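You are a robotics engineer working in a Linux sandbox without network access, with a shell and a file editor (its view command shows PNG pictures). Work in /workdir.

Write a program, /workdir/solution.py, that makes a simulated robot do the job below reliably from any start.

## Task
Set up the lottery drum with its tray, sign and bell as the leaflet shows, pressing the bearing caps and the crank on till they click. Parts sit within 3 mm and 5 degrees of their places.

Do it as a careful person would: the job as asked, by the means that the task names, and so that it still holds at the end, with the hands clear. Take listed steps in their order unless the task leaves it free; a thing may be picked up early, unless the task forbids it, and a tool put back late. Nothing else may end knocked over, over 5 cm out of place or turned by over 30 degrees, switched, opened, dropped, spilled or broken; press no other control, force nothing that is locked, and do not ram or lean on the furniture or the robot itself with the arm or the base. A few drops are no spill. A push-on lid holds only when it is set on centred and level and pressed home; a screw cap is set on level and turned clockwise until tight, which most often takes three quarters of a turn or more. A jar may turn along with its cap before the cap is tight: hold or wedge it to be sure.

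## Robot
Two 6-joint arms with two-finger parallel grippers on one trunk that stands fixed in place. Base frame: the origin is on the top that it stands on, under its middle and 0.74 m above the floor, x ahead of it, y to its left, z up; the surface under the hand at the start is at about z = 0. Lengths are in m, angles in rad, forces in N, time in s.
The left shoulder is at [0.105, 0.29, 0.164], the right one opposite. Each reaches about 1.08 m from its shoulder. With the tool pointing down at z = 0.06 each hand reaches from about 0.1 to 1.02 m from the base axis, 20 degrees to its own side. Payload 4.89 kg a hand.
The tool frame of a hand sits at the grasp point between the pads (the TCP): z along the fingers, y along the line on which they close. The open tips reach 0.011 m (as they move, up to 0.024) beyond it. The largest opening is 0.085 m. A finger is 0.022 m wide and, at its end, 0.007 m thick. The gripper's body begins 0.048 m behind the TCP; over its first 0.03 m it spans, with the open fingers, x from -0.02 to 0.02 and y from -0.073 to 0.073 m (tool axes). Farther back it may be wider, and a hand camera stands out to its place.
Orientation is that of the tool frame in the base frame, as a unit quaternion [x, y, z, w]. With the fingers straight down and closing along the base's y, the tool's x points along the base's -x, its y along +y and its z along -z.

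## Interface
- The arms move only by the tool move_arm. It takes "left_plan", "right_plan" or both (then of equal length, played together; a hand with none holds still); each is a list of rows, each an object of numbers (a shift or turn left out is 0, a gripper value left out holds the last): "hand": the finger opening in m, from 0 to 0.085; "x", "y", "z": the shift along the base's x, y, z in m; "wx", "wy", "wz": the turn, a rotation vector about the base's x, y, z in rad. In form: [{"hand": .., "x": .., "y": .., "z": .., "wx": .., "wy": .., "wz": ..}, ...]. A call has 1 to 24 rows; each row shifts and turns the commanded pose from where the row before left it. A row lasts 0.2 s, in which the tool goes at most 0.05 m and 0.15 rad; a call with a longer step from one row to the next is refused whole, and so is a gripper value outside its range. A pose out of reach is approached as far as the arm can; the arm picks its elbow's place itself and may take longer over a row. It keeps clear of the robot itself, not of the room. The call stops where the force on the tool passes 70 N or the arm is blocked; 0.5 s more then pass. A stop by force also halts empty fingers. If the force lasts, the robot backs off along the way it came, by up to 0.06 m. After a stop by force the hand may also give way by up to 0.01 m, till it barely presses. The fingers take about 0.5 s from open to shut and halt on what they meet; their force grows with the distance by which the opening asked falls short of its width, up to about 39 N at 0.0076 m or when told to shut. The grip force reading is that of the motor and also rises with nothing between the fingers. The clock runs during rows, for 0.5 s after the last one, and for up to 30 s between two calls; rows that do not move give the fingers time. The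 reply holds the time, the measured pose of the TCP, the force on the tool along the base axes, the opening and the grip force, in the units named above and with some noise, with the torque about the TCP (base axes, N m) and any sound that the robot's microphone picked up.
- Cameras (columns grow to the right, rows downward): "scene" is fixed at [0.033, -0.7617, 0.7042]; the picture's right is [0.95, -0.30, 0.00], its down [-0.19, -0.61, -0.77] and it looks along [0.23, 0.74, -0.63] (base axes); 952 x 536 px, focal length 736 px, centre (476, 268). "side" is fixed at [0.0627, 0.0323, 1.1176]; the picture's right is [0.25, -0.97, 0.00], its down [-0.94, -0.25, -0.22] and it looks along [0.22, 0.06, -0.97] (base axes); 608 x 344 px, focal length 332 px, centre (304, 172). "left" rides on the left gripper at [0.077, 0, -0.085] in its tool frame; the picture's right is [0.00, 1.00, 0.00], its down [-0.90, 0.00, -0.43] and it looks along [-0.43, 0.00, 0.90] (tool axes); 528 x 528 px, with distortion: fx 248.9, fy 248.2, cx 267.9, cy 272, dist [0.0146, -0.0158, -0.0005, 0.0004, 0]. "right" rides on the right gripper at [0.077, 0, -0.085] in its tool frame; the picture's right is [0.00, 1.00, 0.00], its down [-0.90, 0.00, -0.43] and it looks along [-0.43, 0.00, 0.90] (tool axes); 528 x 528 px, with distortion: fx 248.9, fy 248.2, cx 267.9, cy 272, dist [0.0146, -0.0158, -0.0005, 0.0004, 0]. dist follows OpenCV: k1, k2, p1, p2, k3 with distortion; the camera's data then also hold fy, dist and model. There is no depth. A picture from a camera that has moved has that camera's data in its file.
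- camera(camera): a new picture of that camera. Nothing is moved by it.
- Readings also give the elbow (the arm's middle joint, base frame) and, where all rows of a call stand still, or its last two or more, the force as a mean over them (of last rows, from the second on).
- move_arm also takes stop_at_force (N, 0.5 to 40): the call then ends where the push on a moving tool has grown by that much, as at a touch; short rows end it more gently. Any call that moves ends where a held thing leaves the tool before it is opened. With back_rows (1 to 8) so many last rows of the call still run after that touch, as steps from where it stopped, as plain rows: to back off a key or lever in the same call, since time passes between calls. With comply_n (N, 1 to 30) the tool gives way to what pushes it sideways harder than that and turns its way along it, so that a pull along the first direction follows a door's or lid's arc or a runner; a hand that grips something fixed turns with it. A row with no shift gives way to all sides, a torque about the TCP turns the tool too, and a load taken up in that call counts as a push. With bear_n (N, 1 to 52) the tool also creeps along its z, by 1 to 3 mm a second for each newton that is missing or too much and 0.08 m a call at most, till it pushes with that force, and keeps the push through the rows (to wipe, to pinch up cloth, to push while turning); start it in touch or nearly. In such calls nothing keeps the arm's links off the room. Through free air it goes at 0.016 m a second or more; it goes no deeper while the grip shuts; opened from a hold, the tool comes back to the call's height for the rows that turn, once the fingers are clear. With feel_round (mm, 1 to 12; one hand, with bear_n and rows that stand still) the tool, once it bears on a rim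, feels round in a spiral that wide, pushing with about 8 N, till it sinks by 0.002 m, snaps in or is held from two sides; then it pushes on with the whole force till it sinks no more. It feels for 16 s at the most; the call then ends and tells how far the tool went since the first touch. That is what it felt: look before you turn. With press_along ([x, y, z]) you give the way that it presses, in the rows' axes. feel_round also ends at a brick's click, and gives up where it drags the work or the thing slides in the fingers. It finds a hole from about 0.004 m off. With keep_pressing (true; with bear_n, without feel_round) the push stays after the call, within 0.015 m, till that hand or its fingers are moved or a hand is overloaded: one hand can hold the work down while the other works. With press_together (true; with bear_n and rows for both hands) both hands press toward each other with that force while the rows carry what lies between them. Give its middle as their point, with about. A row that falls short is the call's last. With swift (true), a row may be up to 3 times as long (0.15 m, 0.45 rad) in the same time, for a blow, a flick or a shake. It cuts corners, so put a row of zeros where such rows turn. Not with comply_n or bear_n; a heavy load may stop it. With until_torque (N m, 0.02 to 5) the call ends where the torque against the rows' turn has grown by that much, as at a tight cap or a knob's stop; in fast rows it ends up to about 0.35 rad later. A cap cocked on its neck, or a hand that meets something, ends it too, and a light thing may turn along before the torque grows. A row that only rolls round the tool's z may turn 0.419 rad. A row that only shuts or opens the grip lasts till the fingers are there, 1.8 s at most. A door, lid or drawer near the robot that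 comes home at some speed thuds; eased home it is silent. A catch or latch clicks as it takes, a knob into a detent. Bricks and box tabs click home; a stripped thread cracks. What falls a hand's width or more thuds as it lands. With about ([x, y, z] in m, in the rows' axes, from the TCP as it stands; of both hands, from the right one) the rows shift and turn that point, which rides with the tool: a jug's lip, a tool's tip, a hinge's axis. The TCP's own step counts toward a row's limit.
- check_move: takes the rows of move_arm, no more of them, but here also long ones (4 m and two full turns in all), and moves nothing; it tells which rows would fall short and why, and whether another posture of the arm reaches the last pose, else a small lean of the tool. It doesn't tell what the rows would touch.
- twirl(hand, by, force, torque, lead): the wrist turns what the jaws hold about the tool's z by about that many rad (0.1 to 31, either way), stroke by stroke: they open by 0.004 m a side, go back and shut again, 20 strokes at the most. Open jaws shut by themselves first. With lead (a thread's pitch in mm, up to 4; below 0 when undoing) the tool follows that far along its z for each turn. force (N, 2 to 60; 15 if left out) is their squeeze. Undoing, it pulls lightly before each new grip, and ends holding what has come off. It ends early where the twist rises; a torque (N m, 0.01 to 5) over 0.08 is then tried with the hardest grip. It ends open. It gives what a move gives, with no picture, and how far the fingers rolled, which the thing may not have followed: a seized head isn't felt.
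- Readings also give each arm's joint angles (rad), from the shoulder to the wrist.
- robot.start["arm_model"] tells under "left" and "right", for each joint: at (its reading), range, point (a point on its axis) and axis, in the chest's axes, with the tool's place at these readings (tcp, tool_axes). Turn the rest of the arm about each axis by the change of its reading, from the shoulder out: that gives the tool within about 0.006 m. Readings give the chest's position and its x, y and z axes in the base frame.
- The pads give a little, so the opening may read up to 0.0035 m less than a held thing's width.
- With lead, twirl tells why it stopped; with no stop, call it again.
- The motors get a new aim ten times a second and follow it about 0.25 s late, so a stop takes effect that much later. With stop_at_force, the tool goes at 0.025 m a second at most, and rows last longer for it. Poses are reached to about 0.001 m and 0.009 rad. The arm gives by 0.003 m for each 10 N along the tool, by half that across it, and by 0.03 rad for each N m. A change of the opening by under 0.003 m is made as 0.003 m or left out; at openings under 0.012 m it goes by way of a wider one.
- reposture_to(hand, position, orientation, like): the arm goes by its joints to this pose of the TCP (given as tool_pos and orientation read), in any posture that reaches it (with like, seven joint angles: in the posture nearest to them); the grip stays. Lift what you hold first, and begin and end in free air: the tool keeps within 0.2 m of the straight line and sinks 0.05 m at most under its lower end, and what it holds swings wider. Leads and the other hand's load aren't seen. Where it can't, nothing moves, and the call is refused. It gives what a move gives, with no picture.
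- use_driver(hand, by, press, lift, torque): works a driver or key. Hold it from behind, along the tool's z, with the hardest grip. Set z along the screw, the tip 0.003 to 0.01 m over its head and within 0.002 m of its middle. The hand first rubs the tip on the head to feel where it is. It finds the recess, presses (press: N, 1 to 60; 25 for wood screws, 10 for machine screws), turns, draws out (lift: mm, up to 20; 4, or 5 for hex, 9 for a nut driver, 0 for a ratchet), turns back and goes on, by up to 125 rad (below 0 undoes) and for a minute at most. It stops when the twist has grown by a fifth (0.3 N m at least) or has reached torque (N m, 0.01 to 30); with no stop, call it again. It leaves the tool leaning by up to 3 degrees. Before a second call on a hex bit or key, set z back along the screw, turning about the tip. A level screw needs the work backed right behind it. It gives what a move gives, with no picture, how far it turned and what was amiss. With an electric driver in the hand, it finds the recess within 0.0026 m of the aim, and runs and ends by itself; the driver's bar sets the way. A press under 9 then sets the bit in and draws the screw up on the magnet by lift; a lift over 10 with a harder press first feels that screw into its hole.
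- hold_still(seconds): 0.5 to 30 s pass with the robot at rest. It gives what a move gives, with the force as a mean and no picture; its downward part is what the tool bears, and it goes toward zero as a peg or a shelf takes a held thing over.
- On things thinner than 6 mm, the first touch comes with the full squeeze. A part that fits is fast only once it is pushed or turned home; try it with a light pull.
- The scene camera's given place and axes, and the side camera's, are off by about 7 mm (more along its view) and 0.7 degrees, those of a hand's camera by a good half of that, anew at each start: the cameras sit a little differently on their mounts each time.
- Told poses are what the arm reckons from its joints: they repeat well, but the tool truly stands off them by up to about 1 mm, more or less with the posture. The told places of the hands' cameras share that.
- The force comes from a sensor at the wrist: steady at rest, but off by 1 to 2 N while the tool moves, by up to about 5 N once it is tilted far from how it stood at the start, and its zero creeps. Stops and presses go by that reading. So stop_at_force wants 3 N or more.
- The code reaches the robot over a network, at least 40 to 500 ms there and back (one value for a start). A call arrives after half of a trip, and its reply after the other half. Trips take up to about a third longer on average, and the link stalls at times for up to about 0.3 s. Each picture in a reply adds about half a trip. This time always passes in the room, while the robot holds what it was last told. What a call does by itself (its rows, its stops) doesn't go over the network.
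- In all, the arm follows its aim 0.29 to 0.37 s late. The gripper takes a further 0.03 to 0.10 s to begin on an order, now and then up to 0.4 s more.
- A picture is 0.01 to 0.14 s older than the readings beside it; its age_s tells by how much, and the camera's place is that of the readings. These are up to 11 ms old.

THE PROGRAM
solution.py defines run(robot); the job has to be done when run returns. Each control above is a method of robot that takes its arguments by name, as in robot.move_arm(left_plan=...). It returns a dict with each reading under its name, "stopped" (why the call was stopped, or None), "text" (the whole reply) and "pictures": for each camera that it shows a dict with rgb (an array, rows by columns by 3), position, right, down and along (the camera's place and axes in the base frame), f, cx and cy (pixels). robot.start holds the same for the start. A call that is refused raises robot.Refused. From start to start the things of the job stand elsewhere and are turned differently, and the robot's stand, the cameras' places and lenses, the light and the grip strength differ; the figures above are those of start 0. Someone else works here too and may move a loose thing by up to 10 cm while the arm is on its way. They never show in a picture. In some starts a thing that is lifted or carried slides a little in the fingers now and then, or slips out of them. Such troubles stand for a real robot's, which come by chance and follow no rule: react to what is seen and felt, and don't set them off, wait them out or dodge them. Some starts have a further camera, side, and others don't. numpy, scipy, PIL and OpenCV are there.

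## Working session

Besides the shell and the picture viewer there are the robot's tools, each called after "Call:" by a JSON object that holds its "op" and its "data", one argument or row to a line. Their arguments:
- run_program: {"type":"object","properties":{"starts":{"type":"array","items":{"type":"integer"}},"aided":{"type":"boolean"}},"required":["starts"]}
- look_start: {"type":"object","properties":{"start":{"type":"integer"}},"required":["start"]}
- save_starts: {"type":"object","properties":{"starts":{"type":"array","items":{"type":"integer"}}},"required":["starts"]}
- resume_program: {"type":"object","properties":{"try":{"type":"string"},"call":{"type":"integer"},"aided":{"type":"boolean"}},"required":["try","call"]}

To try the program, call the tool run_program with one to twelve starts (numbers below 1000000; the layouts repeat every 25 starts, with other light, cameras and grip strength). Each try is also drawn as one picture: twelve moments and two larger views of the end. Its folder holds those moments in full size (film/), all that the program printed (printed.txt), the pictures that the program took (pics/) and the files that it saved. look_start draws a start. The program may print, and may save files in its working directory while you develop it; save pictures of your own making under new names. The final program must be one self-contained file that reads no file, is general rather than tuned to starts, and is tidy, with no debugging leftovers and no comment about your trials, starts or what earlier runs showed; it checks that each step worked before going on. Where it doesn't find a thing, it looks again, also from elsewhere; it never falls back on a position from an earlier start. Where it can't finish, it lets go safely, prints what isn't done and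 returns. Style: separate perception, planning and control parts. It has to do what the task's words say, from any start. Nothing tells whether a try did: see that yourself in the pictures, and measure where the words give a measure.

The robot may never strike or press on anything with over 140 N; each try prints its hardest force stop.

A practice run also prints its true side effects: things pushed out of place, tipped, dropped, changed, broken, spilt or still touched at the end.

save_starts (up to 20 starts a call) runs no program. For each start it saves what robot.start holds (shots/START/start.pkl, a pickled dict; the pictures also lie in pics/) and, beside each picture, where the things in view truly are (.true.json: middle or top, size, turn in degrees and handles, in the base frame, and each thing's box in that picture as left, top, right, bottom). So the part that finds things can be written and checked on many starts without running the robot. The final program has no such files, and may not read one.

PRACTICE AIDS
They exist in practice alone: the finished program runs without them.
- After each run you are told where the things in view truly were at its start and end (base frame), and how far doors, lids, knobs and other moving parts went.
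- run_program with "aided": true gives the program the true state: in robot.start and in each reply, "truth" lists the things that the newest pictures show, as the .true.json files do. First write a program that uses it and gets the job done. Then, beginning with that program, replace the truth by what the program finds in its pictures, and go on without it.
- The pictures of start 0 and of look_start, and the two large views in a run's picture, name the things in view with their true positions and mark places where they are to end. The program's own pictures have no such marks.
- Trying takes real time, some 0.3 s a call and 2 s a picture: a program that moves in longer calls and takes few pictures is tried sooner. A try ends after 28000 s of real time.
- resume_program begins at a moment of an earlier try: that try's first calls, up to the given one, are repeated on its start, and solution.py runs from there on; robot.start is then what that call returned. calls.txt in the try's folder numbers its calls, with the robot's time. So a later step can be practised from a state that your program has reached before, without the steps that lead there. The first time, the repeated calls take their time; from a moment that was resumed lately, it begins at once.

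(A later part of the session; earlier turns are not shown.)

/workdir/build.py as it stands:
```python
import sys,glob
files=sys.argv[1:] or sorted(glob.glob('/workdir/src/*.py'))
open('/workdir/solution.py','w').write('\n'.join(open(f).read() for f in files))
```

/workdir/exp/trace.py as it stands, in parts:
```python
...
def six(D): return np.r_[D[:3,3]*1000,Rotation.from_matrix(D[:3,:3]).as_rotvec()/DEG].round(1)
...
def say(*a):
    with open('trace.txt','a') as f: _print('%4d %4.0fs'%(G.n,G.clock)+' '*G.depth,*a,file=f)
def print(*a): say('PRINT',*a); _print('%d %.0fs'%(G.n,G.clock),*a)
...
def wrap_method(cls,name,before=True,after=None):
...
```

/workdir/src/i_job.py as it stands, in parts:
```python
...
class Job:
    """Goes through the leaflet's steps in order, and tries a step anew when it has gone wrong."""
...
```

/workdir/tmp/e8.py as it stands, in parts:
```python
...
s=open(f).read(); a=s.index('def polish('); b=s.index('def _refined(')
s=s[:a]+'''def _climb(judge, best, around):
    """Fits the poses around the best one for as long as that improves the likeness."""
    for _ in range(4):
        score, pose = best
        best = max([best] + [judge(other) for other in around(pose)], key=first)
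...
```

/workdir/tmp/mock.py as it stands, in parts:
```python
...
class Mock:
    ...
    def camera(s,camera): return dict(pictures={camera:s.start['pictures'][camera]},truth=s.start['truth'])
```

View /workdir/tmp/o.png

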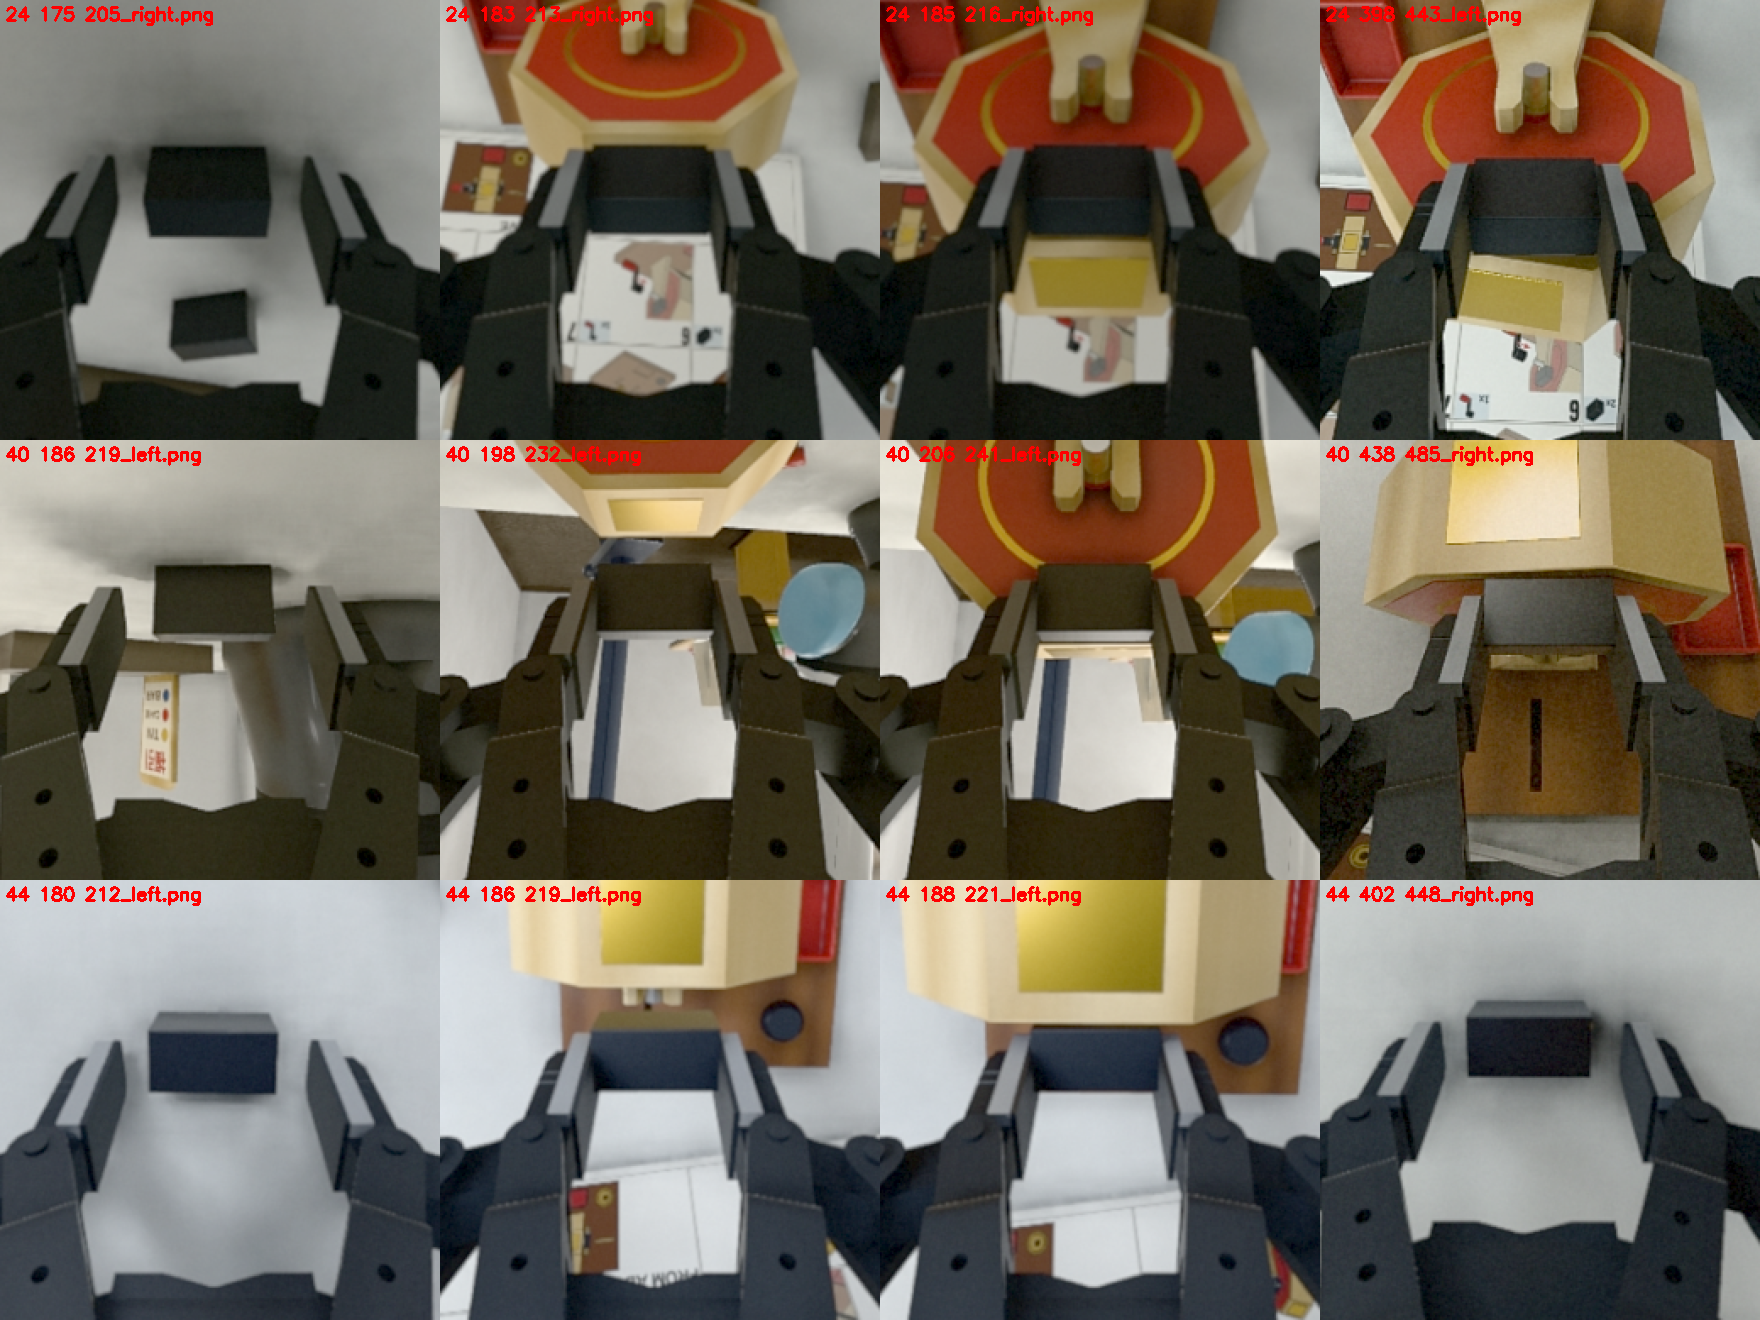

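```bash
cd /workdir && for f in runs/024_*/trace.txt runs/031_*/trace.txt; do awk -v f=$(basename $(dirname $f)) '/checkpoint before/{on=($0~/before cap/); if(on) printf "\n%s %s%s:",f,$6,$7} on&&/pick cap/{printf " %s sl%s",$6,$9} on&&/peck/{for(i=1;i<=NF;i++) if($i=="->") printf " %s",$(i+1)}' $f; done; echo; cat > exp/tocaps.py <<'E'
_ds=Job.do_step
def do_step(s,name):
    if name=='crank': raise RuntimeError('enough')
    return _ds(s,name)
Job.do_step=do_step
wrap_method(Fitter,'pick',False,lambda s,r,name,c: say('  grasp',six(c.grasp.tool),'held',six(s.pilot.loads[c.hand].pose)))
E
python build.py src/*.py exp/trace.py exp/tocaps.py
```

```text
024_start150 cap1: left sl15 9.9 9.9 10.0 10.0 10.2 10.1 9.9 9.9 10.0 9.9 10.0 10.1 10.0 9.5 9.7 1.1
024_start150 cap2: left sl15 10.3 10.4 10.3 8.5 1.7
024_start151 cap1: left sl15 1.1
024_start151 cap2: right sl15 9.7 1.2
024_start152 cap1: left sl15 0.1
024_start152 cap2: right sl0 right sl15 10.5 1.7
024_start153 cap1: right sl15 1.2
024_start153 cap2: right sl15 10.1 1.4
024_start154 cap1: right sl15 10.4 10.2 10.3 9.5 10.3 10.2 1.5
024_start154 cap2: left sl15 10.0 1.2
024_start155 cap1: left sl15 1.4
024_start155 cap2: right sl15 2.7
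024_start156 cap1: left sl15 8.5 9.8 10.0 8.1 8.1 1.0
024_start156 cap2: right sl15 10.5 10.0 1.4
024_start157 cap1: left sl30 10.1 10.1 10.4 10.1 10.4 10.2 10.3 10.1 10.4 10.1 10.2 9.9 9.6 8.9 1.4
024_start157 cap2: left sl15 1.4
024_start158 cap1: left sl15 1.5
024_start158 cap2: left sl15 1.8
024_start159 cap1: left sl15 10.3 10.2 10.3 1.6
024_start159 cap2: right sl15 1.3
024_start160 cap1: right sl15 1.4
024_start160 cap2: right sl15 10.2 10.1 10.2 9.2 1.7
024_start161 cap1: left sl15 1.2
024_start161 cap2: left sl15 10.3 1.3
031_start162 cap1: left sl15 10.1 10.2 10.1 1.5
031_start162 cap2: right sl15 10.0 10.1 1.2
031_start167 cap1: right sl15 1.4
031_start167 cap2: right sl15 1.3
031_start169 cap1: left sl15 1.6
031_start169 cap2: left sl15 9.8 1.1
031_start170 cap1: left sl15 10.5 10.2 10.5 10.2 1.7
031_start170 cap2: left sl30 left sl45 left sl45 right sl15 10.3 8.6 1.3
031_start21 cap1: right sl30 right sl0 right sl45 right sl15 1.1
031_start21 cap2: left sl15 1.1
031_start46 cap1: right sl15 1.4
031_start46 cap2: right sl30 right sl15 1.5
031_start71 cap1: right sl15 1.3
031_start71 cap2: right sl30 right sl15 9.5 10.5 9.8 10.4 10.5 10.4 10.4 1.7
```

Call:
{"op": "run_program", "data": {
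  "starts": [24,44,40],
  "aided": true
}}

```text
start 24: the program ran to its end; ended at 451 s after 259 calls; force stops 0; side effects: none; picture: runs/037_start24/film.png
truly, at the start (base frame, m): lottery drum base middle [0.366, 0.048, 0.016], turned 12.0 degrees; drum post middle [0.414, 0.379, 0.074], turned 22.0 degrees; drum post middle [0.435, 0.328, 0.074], turned 22.0 degrees; lottery drum middle [0.435, -0.168, 0.069], turned 91.0 degrees; ball tray middle [0.148, 0.039, 0.01], turned 137.0 degrees; hand bell middle [0.298, -0.279, 0.048], turned 13.0 degrees; prize sign middle [0.394, 0.43, 0.06], turned 22.0 degrees; bearing cap middle [0.273, 0.326, 0.011], turned 154.0 degrees; bearing cap middle [0.206, 0.252, 0.011], turned -43.0 degrees; drum crank middle [0.275, -0.171, 0.011], turned 169.0 degrees; lottery drum leaflet middle [0.625, 0.068, 0.133], turned -83.0 degrees; post rack middle [0.414, 0.379, 0.012], turned -68.0 degrees
truly, at the end (base frame, m): lottery drum base middle [0.366, 0.048, 0.016], turned 12.0 degrees; drum post middle [0.397, 0.09, 0.072], turned 102.0 degrees; drum post middle [0.32, 0.074, 0.072], turned 102.0 degrees; lottery drum middle [0.368, 0.084, 0.117], turned 102.0 degrees; ball tray middle [0.381, -0.025, 0.027], turned -168.0 degrees; hand bell middle [0.298, -0.279, 0.048], turned 13.0 degrees; prize sign middle [0.393, 0.43, 0.06], turned 22.0 degrees; bearing cap middle [0.397, 0.09, 0.139], turned 101.0 degrees; bearing cap middle [0.32, 0.074, 0.139], turned -78.0 degrees; drum crank middle [0.275, -0.171, 0.011], turned 169.0 degrees; lottery drum leaflet middle [0.625, 0.068, 0.133], turned -83.0 degrees; post rack middle [0.414, 0.379, 0.012], turned -68.0 degrees
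259 451s enough
259 451s END 259 calls 451s cpu 53 pics 45

start 44: the program ran to its end; ended at 481 s after 251 calls; force stops 0; side effects: none; picture: runs/037_start44/film.png
truly, at the start (base frame, m): lottery drum base middle [0.297, -0.035, 0.016], turned 167.0 degrees; drum post middle [0.376, 0.233, 0.074], turned -34.0 degrees; drum post middle [0.345, 0.188, 0.074], turned -34.0 degrees; lottery drum middle [0.391, -0.293, 0.069], turned 91.0 degrees; ball tray middle [0.158, 0.225, 0.01], turned 97.0 degrees; hand bell middle [0.361, -0.401, 0.048], turned 148.0 degrees; prize sign middle [0.407, 0.279, 0.06], turned -34.0 degrees; bearing cap middle [0.539, 0.247, 0.011], turned 127.0 degrees; bearing cap middle [0.236, 0.206, 0.011], turned -169.0 degrees; drum crank middle [0.214, -0.267, 0.011], turned 163.0 degrees; lottery drum leaflet middle [0.607, -0.094, 0.133], turned -94.0 degrees; post rack middle [0.376, 0.233, 0.012], turned -124.0 degrees
truly, at the end (base frame, m): lottery drum base middle [0.297, -0.035, 0.016], turned 167.0 degrees; drum post middle [0.252, -0.061, 0.072], turned -102.0 degrees; drum post middle [0.328, -0.078, 0.072], turned -102.0 degrees; lottery drum middle [0.28, -0.067, 0.117], turned -103.0 degrees; ball tray middle [0.314, 0.037, 0.027], turned 168.0 degrees; hand bell middle [0.361, -0.401, 0.048], turned 148.0 degrees; prize sign middle [0.407, 0.279, 0.06], turned -34.0 degrees; bearing cap middle [0.252, -0.061, 0.139], turned 78.0 degrees; bearing cap middle [0.328, -0.078, 0.139], turned -102.0 degrees; drum crank middle [0.214, -0.267, 0.011], turned 163.0 degrees; lottery drum leaflet middle [0.607, -0.094, 0.133], turned -94.0 degrees; post rack middle [0.376, 0.234, 0.012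], turned -124.0 degrees
251 481s enough
251 481s END 251 calls 481s cpu 59 pics 47

start 40: the program ran to its end; ended at 554 s after 286 calls; force stops 0; side effects: none; picture: runs/037_start40/film.png
truly, at the start (base frame, m): lottery drum base middle [0.305, 0.108, 0.016], turned -159.0 degrees; drum post middle [0.24, 0.342, 0.074], turned -2.0 degrees; drum post middle [0.237, 0.287, 0.074], turned -2.0 degrees; lottery drum middle [0.398, -0.178, 0.069], turned 93.0 degrees; ball tray middle [0.118, -0.01, 0.01], turned 9.0 degrees; hand bell middle [0.24, -0.267, 0.048], turned 140.0 degrees; prize sign middle [0.242, 0.397, 0.06], turned -2.0 degrees; bearing cap middle [0.013, 0.286, 0.011], turned 127.0 degrees; bearing cap middle [0.064, 0.073, 0.011], turned -80.0 degrees; drum crank middle [0.154, -0.128, 0.011], turned -140.0 degrees; post rack middle [0.24, 0.342, 0.012], turned -92.0 degrees; lottery drum leaflet middle [0.558, 0.123, 0.133], turned -80.0 degrees
truly, at the end (base frame, m): lottery drum base middle [0.305, 0.108, 0.016], turned -159.0 degrees; drum post middle [0.282, 0.061, 0.072], turned -69.0 degrees; drum post middle [0.354, 0.09, 0.072], turned -69.0 degrees; lottery drum middle [0.31, 0.072, 0.117], turned 111.0 degrees; ball tray middle [0.278, 0.177, 0.027], turned 21.0 degrees; hand bell middle [0.24, -0.267, 0.048], turned 140.0 degrees; prize sign middle [0.242, 0.397, 0.06], turned -2.0 degrees; bearing cap middle [0.354, 0.09, 0.139], turned -69.0 degrees; bearing cap middle [0.282, 0.061, 0.139], turned 112.0 degrees; drum crank middle [0.154, -0.128, 0.011], turned -140.0 degrees; lottery drum leaflet middle [0.558, 0.123, 0.133], turned -80.0 degrees; post rack middle [0.24, 0.342, 0.012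], turned -92.0 degrees
286 554s enough
286 554s END 286 calls 554s cpu 71 pics 49
```

```bash
cd /workdir && for s in 24 44 40; do echo "== $s"; grep -E "mount|pick |peck|grasp|measured|slid|truth base" runs/037_start$s/trace.txt | cut -c1-170; done
```

```text
== 24
  23   28s   mount right [ 2.9  1.1 -5.6  0.2  0.3 -0.2]
  36   49s   mount left [ 0.7 -2.2  1.2  0.3  0.1 -0.3]
  36   49s  pick post 1 left w12/23 slant 0 cost 0.43
  42   91s     measured post 1 [ 0.9  0.2 -0.  -0.  -0.   0.3] [0.9 1. ]
  51  103s   grasp [ -0.    0.   98.5   0.  180.    0. ] held [  -0.5    0.    98.9   -0.  -180.    -0. ]
  54  108s    slid [-0.  0.  0.] w 12.0 truth-model (array([-0.3, -0.1,  0.5]), 0) 0.2s
  57  116s    slid [-0.  0.  0.] w 12.0 truth-model (array([-0.2, -1.1, -0.1]), 0) 0.4s
  57  116s    measured base [-0.4 -0.  -0.  -0.   0.   0. ] [0.95 0.96]
  57  116s    truth base [ 0.4  0.1 16. ] yaw 0.0 tilt 0 [0.0, 0.031]
  61  126s     peck [-0.  0.] -> 0.0 [0.3 0.3] F [-0.3  0.4  0.1]
  64  129s  pick post 2 left w12/32 slant 0 cost 0.09
  69  137s     measured post 2 [ 0.8  0.2 -0.   0.  -0.   0.4] [0.94 1.  ]
  78  149s   grasp [ -0.    0.   98.5   0.  180.    0. ] held [  0.5   0.   98.3   0.  180.    0. ]
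  81  153s    slid [-0.  0.  0.] w 12.0 truth-model (array([ 0.2, -0.4, -1. ]), 0) 0.2s
  84  162s    slid [-0.  0.  0.] w 12.0 truth-model (array([ 0.4, -0.3, -0.5]), 0) 0.4s
  84  162s    measured base [ 0.4 -0.1 -0.  -0.  -0.  -0. ] [0.92 0.9 ]
  84  162s    truth base [ 0.   0.2 16. ] yaw 0.1 tilt 0 [0.0, 0.031]
  90  172s     peck [ 0. -0.] -> 14.3 [0.4 0.6] F [ 0.3 -0.2 -0.5]
  96  184s     peck [ 1. -0.] -> 0.9 [0.3 0.8] F [-1.2  0.8  0.5]
  99  188s  pick tray left w50/70 slant 0 cost 1.08
 106  204s     measured tray [ 0.6 -0.4  0.   0.  -0.   0.3] [0.89 1.  ]
 115  216s   grasp [ -0.    0.   28.3   0.  180.    0. ] held [   0.     0.    28.9   -0.  -179.9   -0. ]
 120  223s    slid [-0.  0. -0.] w 49.9 truth-model (array([-1. ,  0.1,  0.4]), 1) 0.3s
 123  232s    slid [-0.  0. -0.] w 49.9 truth-model (array([-1. ,  0.1,  0.2]), 1) 0.6s
 123  232s    measured base [ 0.2 -0.2 -0.   0.  -0.   0. ] [0.95 0.68]
 123  232s    truth base [-0.2  0.4 16. ] yaw 0.0 tilt 0 [0.0, 0.031]
 129  242s     peck [-0.  0.] -> -0.4 [0.5 0. ] F [ 0.1 -0.5  0. ]
 134  249s  pick drum right w54/74 slant 0 cost 0.25
 139  255s     measured drum [-0.5 -0.3 -0.  -0.  -0.   0.1] [0.78 1.  ]
 148  268s   grasp [   0.     0.    51.5  127.3 -127.3    0. ] held [   0.1   -0.    51.3 -127.2  127.2   -0.3]
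 153  275s    slid [0. 0. 0.] w 54.0 truth-model (array([-0.2,  0.3,  0.3]), 90) 0.3s
 155  278s    slid [0. 0. 0.] w 54.0 truth-model (array([ 0.2, -0.1, -0.6]), 90) 0.6s
 155  278s    measured base [-0.5  0.1  0.   0.  -0.  -0.1] [0.88 0.46]
 155  278s    truth base [ 0.3  0.3 16. ] yaw 0.1 tilt 0 [0.0, 0.031]
 162  295s     peck [-0.  0.] -> -0.0 [0.5 0.5] F [ 0.  -0.4 -1.8]
 167  303s  pick cap 1 right w37/57 slant 15 cost 1.70
 173  313s     measured cap 1 [-0.2 -0.7  0.   0.   0.  -0.3] [0.99 1.  ]
 182  326s   grasp [   0.    -8.2   28.6 -119.3  119.3   15.7] held [  -1.2   -0.    29.7  119.4 -119.4  -15.6]
 187  331s    slid [-0.  0. -0.] w 36.7 truth-model (array([1. , 0.5, 0.4]), 0) 0.1s
 189  334s    slid [-0.  0. -0.] w 36.7 truth-model (array([1.3, 0.7, 0.3]), 0) 0.3s
 189  334s    measured base [ 0.2  0.6  0.   0.  -0.  -0.1] [0.81 0.45]
 189  334s    truth base [ 0.2 -0.3 16. ] yaw 0.2 tilt 0 [0.0, 0.031]
 195  343s     peck [0. 0.] -> 10.2 [1. 0.] F [-0.2 -0.1  0.7]
 200  352s     peck [1. 0.] -> 10.2 [ 1.3 -0.1] F [-0.1  0.   1. ]
 205  360s     peck [0.5 0.9] -> 10.3 [0.5 0.7] F [-0.1  0.   1.1]
 210  369s     peck [-0.5  0.9] -> 10.1 [-0.1  0.6] F [ 0.2 -0.1  1.2]
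 215  379s     peck [-1.  0.] -> 1.3 [-1.3 -0. ] F [0.1 0.4 1.2]
 224  395s  pick cap 2 right w37/57 slant 15 cost 1.77
 230  405s     measured cap 2 [-0.1  0.7 -0.  -0.  -0.   0.1] [0.92 1.  ]
 239  418s   grasp [   0.     8.2   28.6  119.3 -119.3   15.7] held [   0.6   -0.    30.2 -119.3  119.3  -15.7]
 242  421s    slid [-0.  0.  0.] w 36.7 truth-model (array([-0.5, -0.3, -0.3]), 1) 0.1s
 244  425s    slid [-0.  0.  0.] w 36.7 truth-model (array([-0.4,  0.5, -0.3]), 1) 0.3s
 244  425s    measured base [-0.3 -0.5  0.   0.  -0.   0. ] [0.93 0.43]
 244  425s    truth base [ 0.5  0.2 16. ] yaw 0.2 tilt 0 [0.0, 0.031]
 250  435s     peck [-0.  0.] -> 1.6 [ 0.8 -0. ] F [-0.3  0.1  1.2]
== 44
  29   42s   mount right [  3.8   4.3 -10.4  -0.   -0.1  -0.5]
  42   65s   mount left [ 0.1 -0.3 -5.1 -0.2  0.4 -0.4]
  42   65s  pick post 1 left w12/23 slant 0 cost 0.50
  47  104s     measured post 1 [ 1.2 -0.   0.   0.  -0.   0.1] [0.89 1.  ]
  56  117s   grasp [ -0.    0.   98.5   0.  180.    0. ] held [ -0.3   0.   98.7   0.  179.6   0. ]
  59  121s    slid [-0.  0.  0.] w 12.0 truth-model (array([1.4, 1.6, 1. ]), 0) 0.2s
  62  130s    slid [-0.  0.  0.] w 12.0 truth-model (array([1.1, 1.1, 0.7]), 0) 0.4s
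  62  130s    measured base [ 0.   0.6 -0.  -0.   0.   0. ] [0.84 0.96]
  62  130s    truth base [ 0.3 -0.2 16. ] yaw -0.6 tilt 0 [0.0, 0.031]
  68  142s     peck [-0.  0.] -> 12.4 [0.5 1.1] F [ 0.6  1.3 -0.6]
  74  155s     peck [1. 0.] -> -0.4 [1. 1.] F [-0.3  1.2  1.2]
  77  158s  pick post 2 left w12/32 slant 0 cost 0.17
  82  166s     measured post 2 [ 1.1 -0.2  0.   0.  -0.   0.2] [0.93 1.  ]
  89  177s   grasp [ -0.    0.   98.5   0.  180.    0. ] held [   0.4    0.    98.4   -0.  -179.8   -0. ]
  92  181s    slid [0. 0. 0.] w 12.0 truth-model (array([0.5, 0.6, 0.6]), 0) 0.2s
  95  190s    slid [0. 0. 0.] w 12.0 truth-model (array([0.5, 0.5, 1. ]), 0) 0.4s
  95  190s    measured base [-0.2 -0.4  0.  -0.   0.  -0.1] [0.86 0.91]
  95  190s    truth base [ 0.5  0.2 16. ] yaw -0.5 tilt 0 [0.0, 0.031]
 101  203s     peck [-0. -0.] -> -0.4 [0.5 0.6] F [0.7 0.7 1.2]
 106  212s  pick tray right w50/70 slant 0 cost 1.25
 112  225s     measured tray [-0.1 -0.2  0.  -0.  -0.  -0. ] [0.83 1.  ]
 121  239s   grasp [ -0.    0.   28.3   0.  180.    0. ] held [   0.8    0.    28.6   -0.  -179.9   -0. ]
 124  244s    slid [-0.  0. -0.] w 50.0 truth-model (array([ 0.3, -0.6,  0.4]), 0) 0.3s
 127  253s    slid [-0.  0. -0.] w 50.0 truth-model (array([ 0.2, -0.8,  0.2]), 0) 0.6s
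 127  253s    measured base [ 0.4 -0.1 -0.  -0.  -0.  -0.1] [0.86 0.68]
 127  253s    truth base [ 0.1  0.3 16. ] yaw -0.4 tilt 0 [0.0, 0.031]
 133  264s     peck [0. 0.] -> -0.3 [-0.   0.1] F [0.1 0.5 1. ]
 136  268s  pick drum right w54/74 slant 0 cost 0.17
 142  279s     measured drum [-0.1  0.5 -0.  -0.   0.   0.2] [0.76 1.  ]
 149  290s   grasp [   0.     0.    51.5  127.3 -127.3    0. ] held [   0.1   -0.    51.3  127.3 -127.3   -0. ]
 152  296s    slid [0. 0. 0.] w 54.0 truth-model (array([-0.2, -0.8, -0.8]), 91) 0.3s
 154  300s    slid [0. 0. 0.] w 54.0 truth-model (array([ 0.6, -0.2,  0.1]), 91) 0.6s
 154  300s    measured base [ 0.4 -0.7  0.  -0.  -0.   0. ] [0.89 0.48]
 154  300s    truth base [-0.3  1.  16. ] yaw -0.4 tilt 0 [0.0, 0.031]
 161  318s     peck [0. 0.] -> 0.0 [0.3 0.7] F [ 0.2  0.5 -1.9]
 166  328s  pick cap 1 left w37/57 slant 15 cost 1.47
 172  340s     measured cap 1 [ 1.  -1.1  0.  -0.   0.  -0.1] [0.89 1.  ]
 181  354s   grasp [   0.    -8.2   28.6 -119.3 -119.3  -15.7] held [  0.9   0.   29.1 119.3 119.3  15.6]
 186  361s    slid [0. 0. 0.] w 36.8 truth-model (array([0.3, 1.3, 0.9]), 1) 0.1s
 188  365s    slid [0. 0. 0.] w 36.8 truth-model (array([0.2, 0.6, 1.2]), 0) 0.3s
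 188  365s    measured base [-0.7  0.3 -0.  -0.  -0.   0.2] [0.88 0.43]
 188  365s    truth base [ 0.4  0.8 16. ] yaw -0.6 tilt 0 [0.0, 0.031]
 194  377s     peck [ 0. -0.] -> 0.1 [-0.3  1. ] F [-0.2  0.6  2.6]
 202  392s  pick cap 2 left w37/57 slant 15 cost 1.42
 208  404s     measured cap 2 [-0.9  0.9 -0.  -0.  -0.  -0.1] [0.99 1.  ]
 217  418s   grasp [  0.    8.2  28.6 119.3 119.3 -15.7] held [  -1.     0.    30.3 -119.3 -119.3   15.7]
 220  423s    slid [-0.  0.  0.] w 36.8 truth-model (array([0.3, 0.8, 0. ]), 0) 0.1s
 222  427s    slid [-0.  0.  0.] w 36.8 truth-model (array([0.5, 0.8, 0.4]), 0) 0.3s
 222  427s    measured base [ 0.2  0.5  0.  -0.  -0.   0.1] [0.86 0.44]
 222  427s    truth base [ 0.2  0.2 16. ] yaw -0.7 tilt 0 [0.0, 0.031]
 228  437s     peck [-0. -0.] -> 8.6 [0.1 0. ] F [-0.  1.  0.]
 233  446s     peck [ 1. -0.] -> 9.9 [0.9 0.8] F [0.3 0.9 0.9]
 238  455s     peck [0.5 0.9] -> 10.3 [0.5 0.7] F [0.7 1.  1.3]
 243  465s     peck [-0.5  0.9] -> 1.2 [-0.1  0.5] F [0.2 1.  1.5]
== 40
  25   32s   mount right [-2.5 -2.4 -0.1 -0.7  0.3  0. ]
  38   53s   mount left [ 1.3  2.7 -6.8 -0.5  0.   0.2]
  58  120s  pick post 1 right w12/23 slant 0 cost 0.78
  63  128s     measured post 1 [ 0.3  0.2 -0.  -0.  -0.   0.3] [0.95 1.  ]
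  72  140s   grasp [ -0.    0.   98.5   0.  180.    0. ] held [   0.2    0.    99.    -0.  -180.    -0. ]
  75  144s    slid [ 0.  0. -0.] w 12.0 truth-model (array([-0.1, -0.8,  0.2]), 0) 0.2s
  78  153s    slid [ 0.  0. -0.] w 12.0 truth-model (array([ 0.6,  0.4, -0. ]), 0) 0.4s
  78  153s    measured base [-0.6  0.6 -0.   0.   0.   0. ] [0.86 0.96]
  78  153s    truth base [ 0.1  0.2 16. ] yaw -0.3 tilt 0 [0.0, 0.031]
  84  165s     peck [-0.  0.] -> 0.1 [-0.1  0.3] F [-0.4  0.7  0.4]
  87  168s  pick post 2 right w12/32 slant 0 cost 0.65
  94  185s     measured post 2 [ 1.  -0.4  0.   0.   0.   0.1] [0.95 1.  ]
 103  198s   grasp [ -0.    0.   98.5 180.   -0.    0. ] held [ -1.   -0.   98.3 180.    0.    0.2]
 106  202s    slid [0. 0. 0.] w 12.0 truth-model (array([-0.3,  0.4,  0.1]), 0) 0.2s
 109  210s    slid [0. 0. 0.] w 12.0 truth-model (array([-0.4,  0.2,  0.4]), 0) 0.4s
 109  210s    measured base [-0.1  0.3  0.  -0.   0.   0. ] [0.83 0.88]
 109  210s    truth base [ 0.2 -0.1 16. ] yaw -0.3 tilt 0 [0.0, 0.031]
 115  222s     peck [-0. -0.] -> -0.2 [-0.  -0.1] F [-0.1  0.9  0.3]
 118  226s  pick tray right w50/70 slant 0 cost 1.06
 124  237s     measured tray [ 0.4 -1.   0.   0.   0.   0.3] [0.88 1.  ]
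 133  250s   grasp [ -0.    0.   28.3 180.   -0.    0. ] held [  0.1  -0.   28.5 180.    0.    0.4]
 136  255s    slid [0. 0. 0.] w 49.9 truth-model (array([ 0.2,  0.2, -0.4]), 0) 0.3s
 139  264s    slid [0. 0. 0.] w 49.9 truth-model (array([0.3, 0.3, 0.2]), 0) 0.6s
 139  264s    measured base [-0.1  0.1 -0.  -0.   0.  -0. ] [0.81 0.68]
 139  264s    truth base [ 0.3 -0.3 16. ] yaw -0.3 tilt 0 [0.0, 0.031]
 145  274s     peck [0. 0.] -> 0.0 [ 0.8 -0.3] F [-0.2  0.9 -0.4]
 148  277s  pick drum right w54/74 slant 0 cost 0.21
 154  288s     measured drum [-0.3  0.1 -0.  -0.   0.   0. ] [0.86 1.  ]
 163  301s   grasp [   0.     0.    51.5  127.3 -127.3    0. ] held [   0.3   -0.    51.6  127.2 -127.2   -0.1]
 166  306s    slid [-0.  0.  0.] w 54.0 truth-model (array([ 0.7,  0.8, -0.1]), 90) 0.3s
 168  309s    slid [-0.  0.  0.] w 54.0 truth-model (array([ 0.1, -0.3, -0.4]), 90) 0.6s
 168  309s    measured base [ 0.4 -0.9 -0.   0.  -0.  -0. ] [0.82 0.44]
 168  309s    truth base [-0.1  0.7 16. ] yaw -0.3 tilt 0 [0.0, 0.031]
 175  326s     peck [ 0. -0.] -> 0.2 [-0.4  0.2] F [-0.4  0.6 -2.2]
 180  338s  pick cap 1 left w37/57 slant 45 cost 3.04
 187  358s     measured cap 1 [-0.1 -1.3  0.   0.   0.  -0.3] [0.89 0.61]
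 196  371s   grasp [  0.   18.3  27.3 100.8 100.8 -41.8] held [   6.     0.    32.  -100.8 -100.8   41.8]
 205  401s    slid [-0.  0.  0.] w 36.7 truth-model (array([ 1.3,  0.2, -0.1]), 0) 0.1s
 207  405s    slid [-0.  0.  0.] w 36.7 truth-model (array([ 1.2, -0. , -0.1]), 0) 0.3s
 207  405s    measured base [ 0.9 -0.1  0.  -0.   0.  -0.2] [0.71 0.36]
 207  405s    truth base [-1.   0.7 16. ] yaw -0.1 tilt 0 [0.0, 0.031]
 213  414s     peck [ 0. -0.] -> 10.2 [-0.6 -0.1] F [-0.4  0.5  0.9]
 218  423s     peck [ 1. -0.] -> 10.2 [ 1.1 -0.2] F [-0.2  0.4  0.7]
 223  431s     peck [0.5 0.9] -> 9.0 [-0.6  1.4] F [-0.5 -0.4  0.2]
 228  440s     peck [-0.5  0.9] -> 10.1 [-0.4  0.3] F [-0.4  0.7  0.7]
 233  448s     peck [-1. -0.] -> 10.3 [-1.  -0.5] F [-0.6  0.6  0.6]
 238  458s     peck [-0.5 -0.9] -> 1.5 [-0.7 -0.4] F [-0.2  0.6  1.2]
 247  477s  pick cap 2 left w37/57 slant 30 cost 2.26
 255  496s     measured cap 2 [ 0.2  0.   0.  -0.  -0.  -1.7] [0.84 1.  ]
 264  509s   grasp [   0.   -12.1   27.  -110.4 -110.4  -29.6] held [ -2.7   0.   29.5 110.4 110.4  29.6]
 269  523s    slid [0. 0. 0.] w 36.7 truth-model (array([1.5, 0.4, 0.1]), 0) 0.1s
 271  526s    slid [0. 0. 0.] w 36.7 truth-model (array([ 0.4, -0.2, -0.4]), 0) 0.2s
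 271  526s    measured base [-0.5  0.5  0.   0.  -0.   0.2] [0.82 0.32]
 271  526s    truth base [-0.6  0.2 16. ] yaw -0.3 tilt 0 [0.0, 0.031]
 277  537s     peck [-0. -0.] -> 1.1 [0.2 0. ] F [ 0.9 -0.9  1.7]
```

```bash
cd /workdir && sed -n '183,202p' runs/036_start24/calls.txt | tr '\n' ';'; echo; sed -n '186,205p' runs/036_start44/calls.txt | tr '\n' ';'; echo; sed -n '204,222p' runs/036_start40/calls.txt | tr '\n' ';'; echo; sed -n '55,72p' runs/036_start39/calls.txt | tr '\n' ';';  sed -n '150,166p' runs/036_start39/calls.txt | tr '\n' ';'
cat > solution.py <<'E'
def run(robot):
    r=robot.start
    for h in ('left','right'):
        if 0.005<r[h+'_width']<0.04 and r[h+'_gripper_force']>5:
            print(h,r[h+'_tool_pos'],r[h+'_orientation'],r[h+'_width'],r[h+'_wrist_force'],r[h+'_moment'],r.get('stopped'))
            seen={}
            for c in (h,'scene'):
                for t in robot.camera(camera=c)['truth']:
                    if isinstance(t,dict) and 'centre' in t: seen[tuple(t['centre'])]=t
            for t in seen.values():
                if t['name'] in ('drum post','bearing cap','lottery drum base','lottery drum'): print(t['name'],t['centre'],t['yaw'],t['tilt'],t['foot_top_z'])
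E
```

```text
183 321.7 s camera;184 325.0 s move_arm;185 325.1 s camera;186 327.2 s move_arm;187 328.6 s move_arm;188 329.7 s move_arm;189 330.8 s move_arm;190 331.9 s move_arm;191 334.0 s move_arm;192 335.8 s move_arm;193 336.9 s move_arm;194 338.0 s move_arm;195 339.1 s move_arm;196 342.5 s move_arm;197 344.2 s move_arm;198 345.4 s move_arm;199 346.5 s move_arm;200 347.6 s move_arm;201 351.0 s move_arm;202 352.7 s move_arm;
186 359.6 s camera;187 362.9 s move_arm;188 363.1 s camera;189 365.4 s move_arm;190 366.9 s move_arm;191 368.1 s move_arm;192 369.4 s move_arm;193 370.6 s move_arm;194 373.4 s move_arm;195 375.3 s move_arm;196 376.5 s move_arm;197 377.7 s move_arm;198 378.9 s move_arm;199 382.2 s move_arm;200 384.0 s move_arm;201 387.3 s move_arm;202 389.1 s move_arm;203 390.3 s move_arm;204 391.6 s move_arm;205 392.8 s move_arm;
204 397.5 s camera;205 401.0 s move_arm;206 401.1 s camera;207 403.3 s move_arm;208 404.6 s move_arm;209 405.7 s move_arm;210 406.9 s move_arm;211 408.0 s move_arm;212 409.9 s move_arm;213 411.7 s move_arm;214 412.8 s move_arm;215 414.1 s move_arm;216 415.2 s move_arm;217 418.5 s move_arm;218 420.3 s move_arm;219 421.4 s move_arm;220 422.6 s move_arm;221 423.7 s move_arm;222 426.9 s move_arm;
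55 129.2 s move_arm;56 131.8 s move_arm;57 132.1 s camera;58 134.4 s move_arm;59 136.2 s move_arm;60 137.5 s move_arm;61 138.9 s move_arm;62 140.2 s move_arm;63 142.5 s move_arm;64 144.7 s move_arm;65 146.0 s move_arm;66 147.4 s move_arm;67 148.8 s move_arm;68 153.4 s move_arm;69 155.6 s move_arm;70 156.9 s move_arm;71 158.3 s move_arm;72 159.7 s move_arm;150 337.5 s move_arm;151 339.6 s move_arm;152 341.0 s move_arm;153 342.4 s move_arm;154 343.8 s move_arm;155 345.7 s move_arm;156 347.6 s move_arm;157 349.0 s move_arm;158 350.4 s move_arm;159 351.2 s check_move;160 355.1 s move_arm;161 355.5 s check_move;162 357.8 s move_arm;163 359.2 s move_arm;164 359.7 s check_move;165 362.1 s move_arm;166 362.4 s camera;
```

Call:
{"op": "resume_program", "data": {
  "try": "036_start24",
  "call": 191,
  "aided": true
}}

```text
start 24: the program ran to its end; ended at 334 s after 2 calls; force stops 0; side effects: lottery cap is still touched; picture: runs/038_start24/film.png
truly, at the start (base frame, m): lottery drum base middle [0.366, 0.048, 0.016], turned 12.0 degrees; drum post middle [0.414, 0.379, 0.074], turned 22.0 degrees; drum post middle [0.435, 0.328, 0.074], turned 22.0 degrees; lottery drum middle [0.435, -0.168, 0.069], turned 91.0 degrees; ball tray middle [0.148, 0.039, 0.01], turned 137.0 degrees; hand bell middle [0.298, -0.279, 0.048], turned 13.0 degrees; prize sign middle [0.394, 0.43, 0.06], turned 22.0 degrees; bearing cap middle [0.273, 0.326, 0.011], turned 154.0 degrees; bearing cap middle [0.206, 0.252, 0.011], turned -43.0 degrees; drum crank middle [0.275, -0.171, 0.011], turned 169.0 degrees; lottery drum leaflet middle [0.625, 0.068, 0.133], turned -83.0 degrees; post rack middle [0.414, 0.379, 0.012], turned -68.0 degrees
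truly, at the end (base frame, m): lottery drum base middle [0.366, 0.048, 0.016], turned 12.0 degrees; drum post middle [0.397, 0.09, 0.072], turned 102.0 degrees; drum post middle [0.32, 0.074, 0.072], turned 102.0 degrees; lottery drum middle [0.368, 0.084, 0.117], turned 102.0 degrees; ball tray middle [0.381, -0.025, 0.027], turned -168.0 degrees; hand bell middle [0.298, -0.279, 0.048], turned 13.0 degrees; prize sign middle [0.394, 0.43, 0.06], turned 22.0 degrees; bearing cap middle [0.273, 0.326, 0.011], turned 154.0 degrees; bearing cap middle [0.322, 0.075, 0.149], turned -78.0 degrees; drum crank middle [0.275, -0.171, 0.011], turned 169.0 degrees; lottery drum leaflet middle [0.625, 0.068, 0.133], turned -83.0 degrees; post rack middle [0.414, 0.379, 0.012], turned -68.0 degrees
right [0.3128, 0.0734, 0.167] [-0.102, 0.986, 0.013, 0.128] 0.0367 [-0.1, 0.4, 0.6] [-0.09, 0.0, 0.0] stopped in row 8 (right hand): the force on the tool changed by as much as was asked; the commanded pose now lies on the row's line, as far along as the tool got
lottery drum base [0.366, 0.048, 0.016] 12.0 0 [0.0, 0.031]
drum post [0.397, 0.09, 0.072] 102.0 0 [0.006, 0.138]
drum post [0.32, 0.074, 0.072] 102.0 0 [0.006, 0.138]
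lottery drum [0.368, 0.084, 0.117] 103.0 90 [0.047, 0.187]
bearing cap [0.273, 0.326, 0.011] 154.0 0 [0.0, 0.022]
bearing cap [0.322, 0.075, 0.149] -78.0 0 [0.138, 0.16]
```

Call:
{"op": "resume_program", "data": {
  "try": "036_start44",
  "call": 194,
  "aided": true
}}

```text
start 44: the program ran to its end; ended at 374 s after 2 calls; force stops 0; side effects: lottery cap is still touched; picture: runs/039_start44/film.png
truly, at the start (base frame, m): lottery drum base middle [0.297, -0.035, 0.016], turned 167.0 degrees; drum post middle [0.376, 0.233, 0.074], turned -34.0 degrees; drum post middle [0.345, 0.188, 0.074], turned -34.0 degrees; lottery drum middle [0.391, -0.293, 0.069], turned 91.0 degrees; ball tray middle [0.158, 0.225, 0.01], turned 97.0 degrees; hand bell middle [0.361, -0.401, 0.048], turned 148.0 degrees; prize sign middle [0.407, 0.279, 0.06], turned -34.0 degrees; bearing cap middle [0.539, 0.247, 0.011], turned 127.0 degrees; bearing cap middle [0.236, 0.206, 0.011], turned -169.0 degrees; drum crank middle [0.214, -0.267, 0.011], turned 163.0 degrees; lottery drum leaflet middle [0.607, -0.094, 0.133], turned -94.0 degrees; post rack middle [0.376, 0.233, 0.012], turned -124.0 degrees
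truly, at the end (base frame, m): lottery drum base middle [0.297, -0.035, 0.016], turned 167.0 degrees; drum post middle [0.252, -0.061, 0.072], turned -102.0 degrees; drum post middle [0.328, -0.078, 0.072], turned -102.0 degrees; lottery drum middle [0.281, -0.067, 0.117], turned 76.0 degrees; ball tray middle [0.313, 0.037, 0.027], turned 167.0 degrees; hand bell middle [0.361, -0.401, 0.048], turned 148.0 degrees; prize sign middle [0.407, 0.279, 0.06], turned -34.0 degrees; bearing cap middle [0.328, -0.077, 0.147], turned 78.0 degrees; bearing cap middle [0.236, 0.206, 0.011], turned -169.0 degrees; drum crank middle [0.214, -0.267, 0.011], turned 163.0 degrees; lottery drum leaflet middle [0.607, -0.094, 0.133], turned -94.0 degrees; post rack middle [0.376, 0.233, 0.012], turned -124.0 degrees
left [0.3364, -0.0795, 0.1644] [0.11, 0.985, 0.015, -0.129] 0.0368 [0.5, -0.2, 1.0] [-0.04, 0.0, 0.01] stopped in row 11 (left hand): the force on the tool changed by as much as was asked; the commanded pose now lies on the row's line, as far along as the tool got
lottery drum base [0.297, -0.035, 0.016] 167.0 0 [0.0, 0.031]
drum post [0.252, -0.061, 0.072] -102.0 0 [0.006, 0.138]
drum post [0.328, -0.078, 0.072] -102.0 0 [0.006, 0.138]
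lottery drum [0.281, -0.067, 0.117] 75.0 90 [0.047, 0.187]
bearing cap [0.328, -0.077, 0.147] 78.0 0 [0.136, 0.159]
bearing cap [0.236, 0.206, 0.011] -169.0 0 [0.0, 0.022]
```

Call:
{"op": "resume_program", "data": {
  "try": "036_start40",
  "call": 212,
  "aided": true
}}

```text
start 40: the program ran to its end; ended at 410 s after 2 calls; force stops 0; side effects: lottery cap is still touched; picture: runs/040_start40/film.png
truly, at the start (base frame, m): lottery drum base middle [0.305, 0.108, 0.016], turned -159.0 degrees; drum post middle [0.24, 0.342, 0.074], turned -2.0 degrees; drum post middle [0.237, 0.287, 0.074], turned -2.0 degrees; lottery drum middle [0.398, -0.178, 0.069], turned 93.0 degrees; ball tray middle [0.118, -0.01, 0.01], turned 9.0 degrees; hand bell middle [0.24, -0.267, 0.048], turned 140.0 degrees; prize sign middle [0.242, 0.397, 0.06], turned -2.0 degrees; bearing cap middle [0.013, 0.286, 0.011], turned 127.0 degrees; bearing cap middle [0.064, 0.073, 0.011], turned -80.0 degrees; drum crank middle [0.154, -0.128, 0.011], turned -140.0 degrees; post rack middle [0.24, 0.342, 0.012], turned -92.0 degrees; lottery drum leaflet middle [0.558, 0.123, 0.133], turned -80.0 degrees
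truly, at the end (base frame, m): lottery drum base middle [0.305, 0.108, 0.016], turned -159.0 degrees; drum post middle [0.281, 0.061, 0.072], turned -69.0 degrees; drum post middle [0.354, 0.09, 0.072], turned -69.0 degrees; lottery drum middle [0.31, 0.072, 0.117], turned 111.0 degrees; ball tray middle [0.279, 0.177, 0.027], turned 21.0 degrees; hand bell middle [0.24, -0.267, 0.048], turned 140.0 degrees; prize sign middle [0.242, 0.397, 0.06], turned -2.0 degrees; bearing cap middle [0.352, 0.089, 0.149], turned -69.0 degrees; bearing cap middle [0.064, 0.073, 0.011], turned -80.0 degrees; drum crank middle [0.154, -0.128, 0.011], turned -140.0 degrees; lottery drum leaflet middle [0.558, 0.123, 0.133], turned -80.0 degrees; post rack middle [0.24, 0.342, 0.012], turned -92.0 degrees
left [0.3703, 0.0965, 0.1665] [0.909, 0.168, -0.374, 0.074] 0.0367 [0.7, -0.6, 0.8] [0.11, 0.11, -0.06] stopped in row 7 (left hand): the force on the tool changed by as much as was asked; the commanded pose now lies on the row's line, as far along as the tool got
lottery drum base [0.305, 0.108, 0.016] -159.0 0 [0.0, 0.031]
drum post [0.281, 0.061, 0.072] -69.0 0 [0.006, 0.138]
drum post [0.354, 0.09, 0.072] -69.0 0 [0.006, 0.138]
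lottery drum [0.31, 0.072, 0.117] 111.0 90 [0.038, 0.196]
bearing cap [0.352, 0.089, 0.149] -69.0 2 [0.138, 0.161]
bearing cap [0.064, 0.073, 0.011] -80.0 0 [0.0, 0.022]
```

Call:
{"op": "resume_program", "data": {
  "try": "036_start39",
  "call": 63,
  "aided": true
}}

```text
start 39: the program ran to its end; ended at 143 s after 2 calls; force stops 0; side effects: lottery post is still touched; picture: runs/041_start39/film.png
truly, at the start (base frame, m): lottery drum base middle [0.294, -0.062, 0.016], turned 75.0 degrees; drum post middle [0.416, 0.229, 0.074], turned -6.0 degrees; drum post middle [0.41, 0.174, 0.074], turned -6.0 degrees; lottery drum middle [0.314, -0.285, 0.069], turned 86.0 degrees; ball tray middle [0.071, 0.2, 0.01], turned -144.0 degrees; hand bell middle [0.303, -0.403, 0.048], turned 20.0 degrees; prize sign middle [0.421, 0.284, 0.06], turned -6.0 degrees; bearing cap middle [0.252, 0.208, 0.011], turned -114.0 degrees; bearing cap middle [0.11, 0.063, 0.011], turned 38.0 degrees; drum crank middle [0.094, -0.15, 0.011], turned -180.0 degrees; lottery drum leaflet middle [0.546, -0.134, 0.133], turned -93.0 degrees; post rack middle [0.416, 0.229, 0.012], turned -96.0 degrees; stand shelf middle [0.3, -0.586, 0.021], turned -95.0 degrees
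truly, at the end (base frame, m): lottery drum base middle [0.294, -0.062, 0.016], turned 75.0 degrees; drum post middle [0.416, 0.229, 0.074], turned -6.0 degrees; drum post middle [0.25, -0.09, 0.072], turned -15.0 degrees; lottery drum middle [0.314, -0.285, 0.069], turned 86.0 degrees; ball tray middle [0.071, 0.2, 0.01], turned -144.0 degrees; hand bell middle [0.303, -0.403, 0.048], turned 20.0 degrees; prize sign middle [0.421, 0.284, 0.06], turned -6.0 degrees; bearing cap middle [0.252, 0.208, 0.011], turned -114.0 degrees; bearing cap middle [0.11, 0.063, 0.011], turned 38.0 degrees; drum crank middle [0.094, -0.15, 0.011], turned -180.0 degrees; lottery drum leaflet middle [0.546, -0.134, 0.133], turned -93.0 degrees; post rack middle [0.416, 0.229, 0.012], turned -96.0 degrees
left [0.2507, -0.09, 0.1425] [0.131, 0.991, 0.003, -0.005] 0.0122 [1.3, -0.4, 0.9] [-0.11, -0.04, 0.0] stopped in row 8 (left hand): the force on the tool changed by as much as was asked; the commanded pose now lies on the row's line, as far along as the tool got
lottery drum base [0.294, -0.062, 0.016] 75.0 0 [0.0, 0.031]
drum post [0.416, 0.229, 0.074] -6.0 0 [0.008, 0.14]
drum post [0.25, -0.09, 0.072] -15.0 0 [0.006, 0.139]
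lottery drum [0.314, -0.285, 0.069] 86.0 90 [0.0, 0.139]
bearing cap [0.252, 0.208, 0.011] -114.0 0 [0.0, 0.022]
bearing cap [0.11, 0.063, 0.011] 38.0 0 [0.0, 0.022]
```

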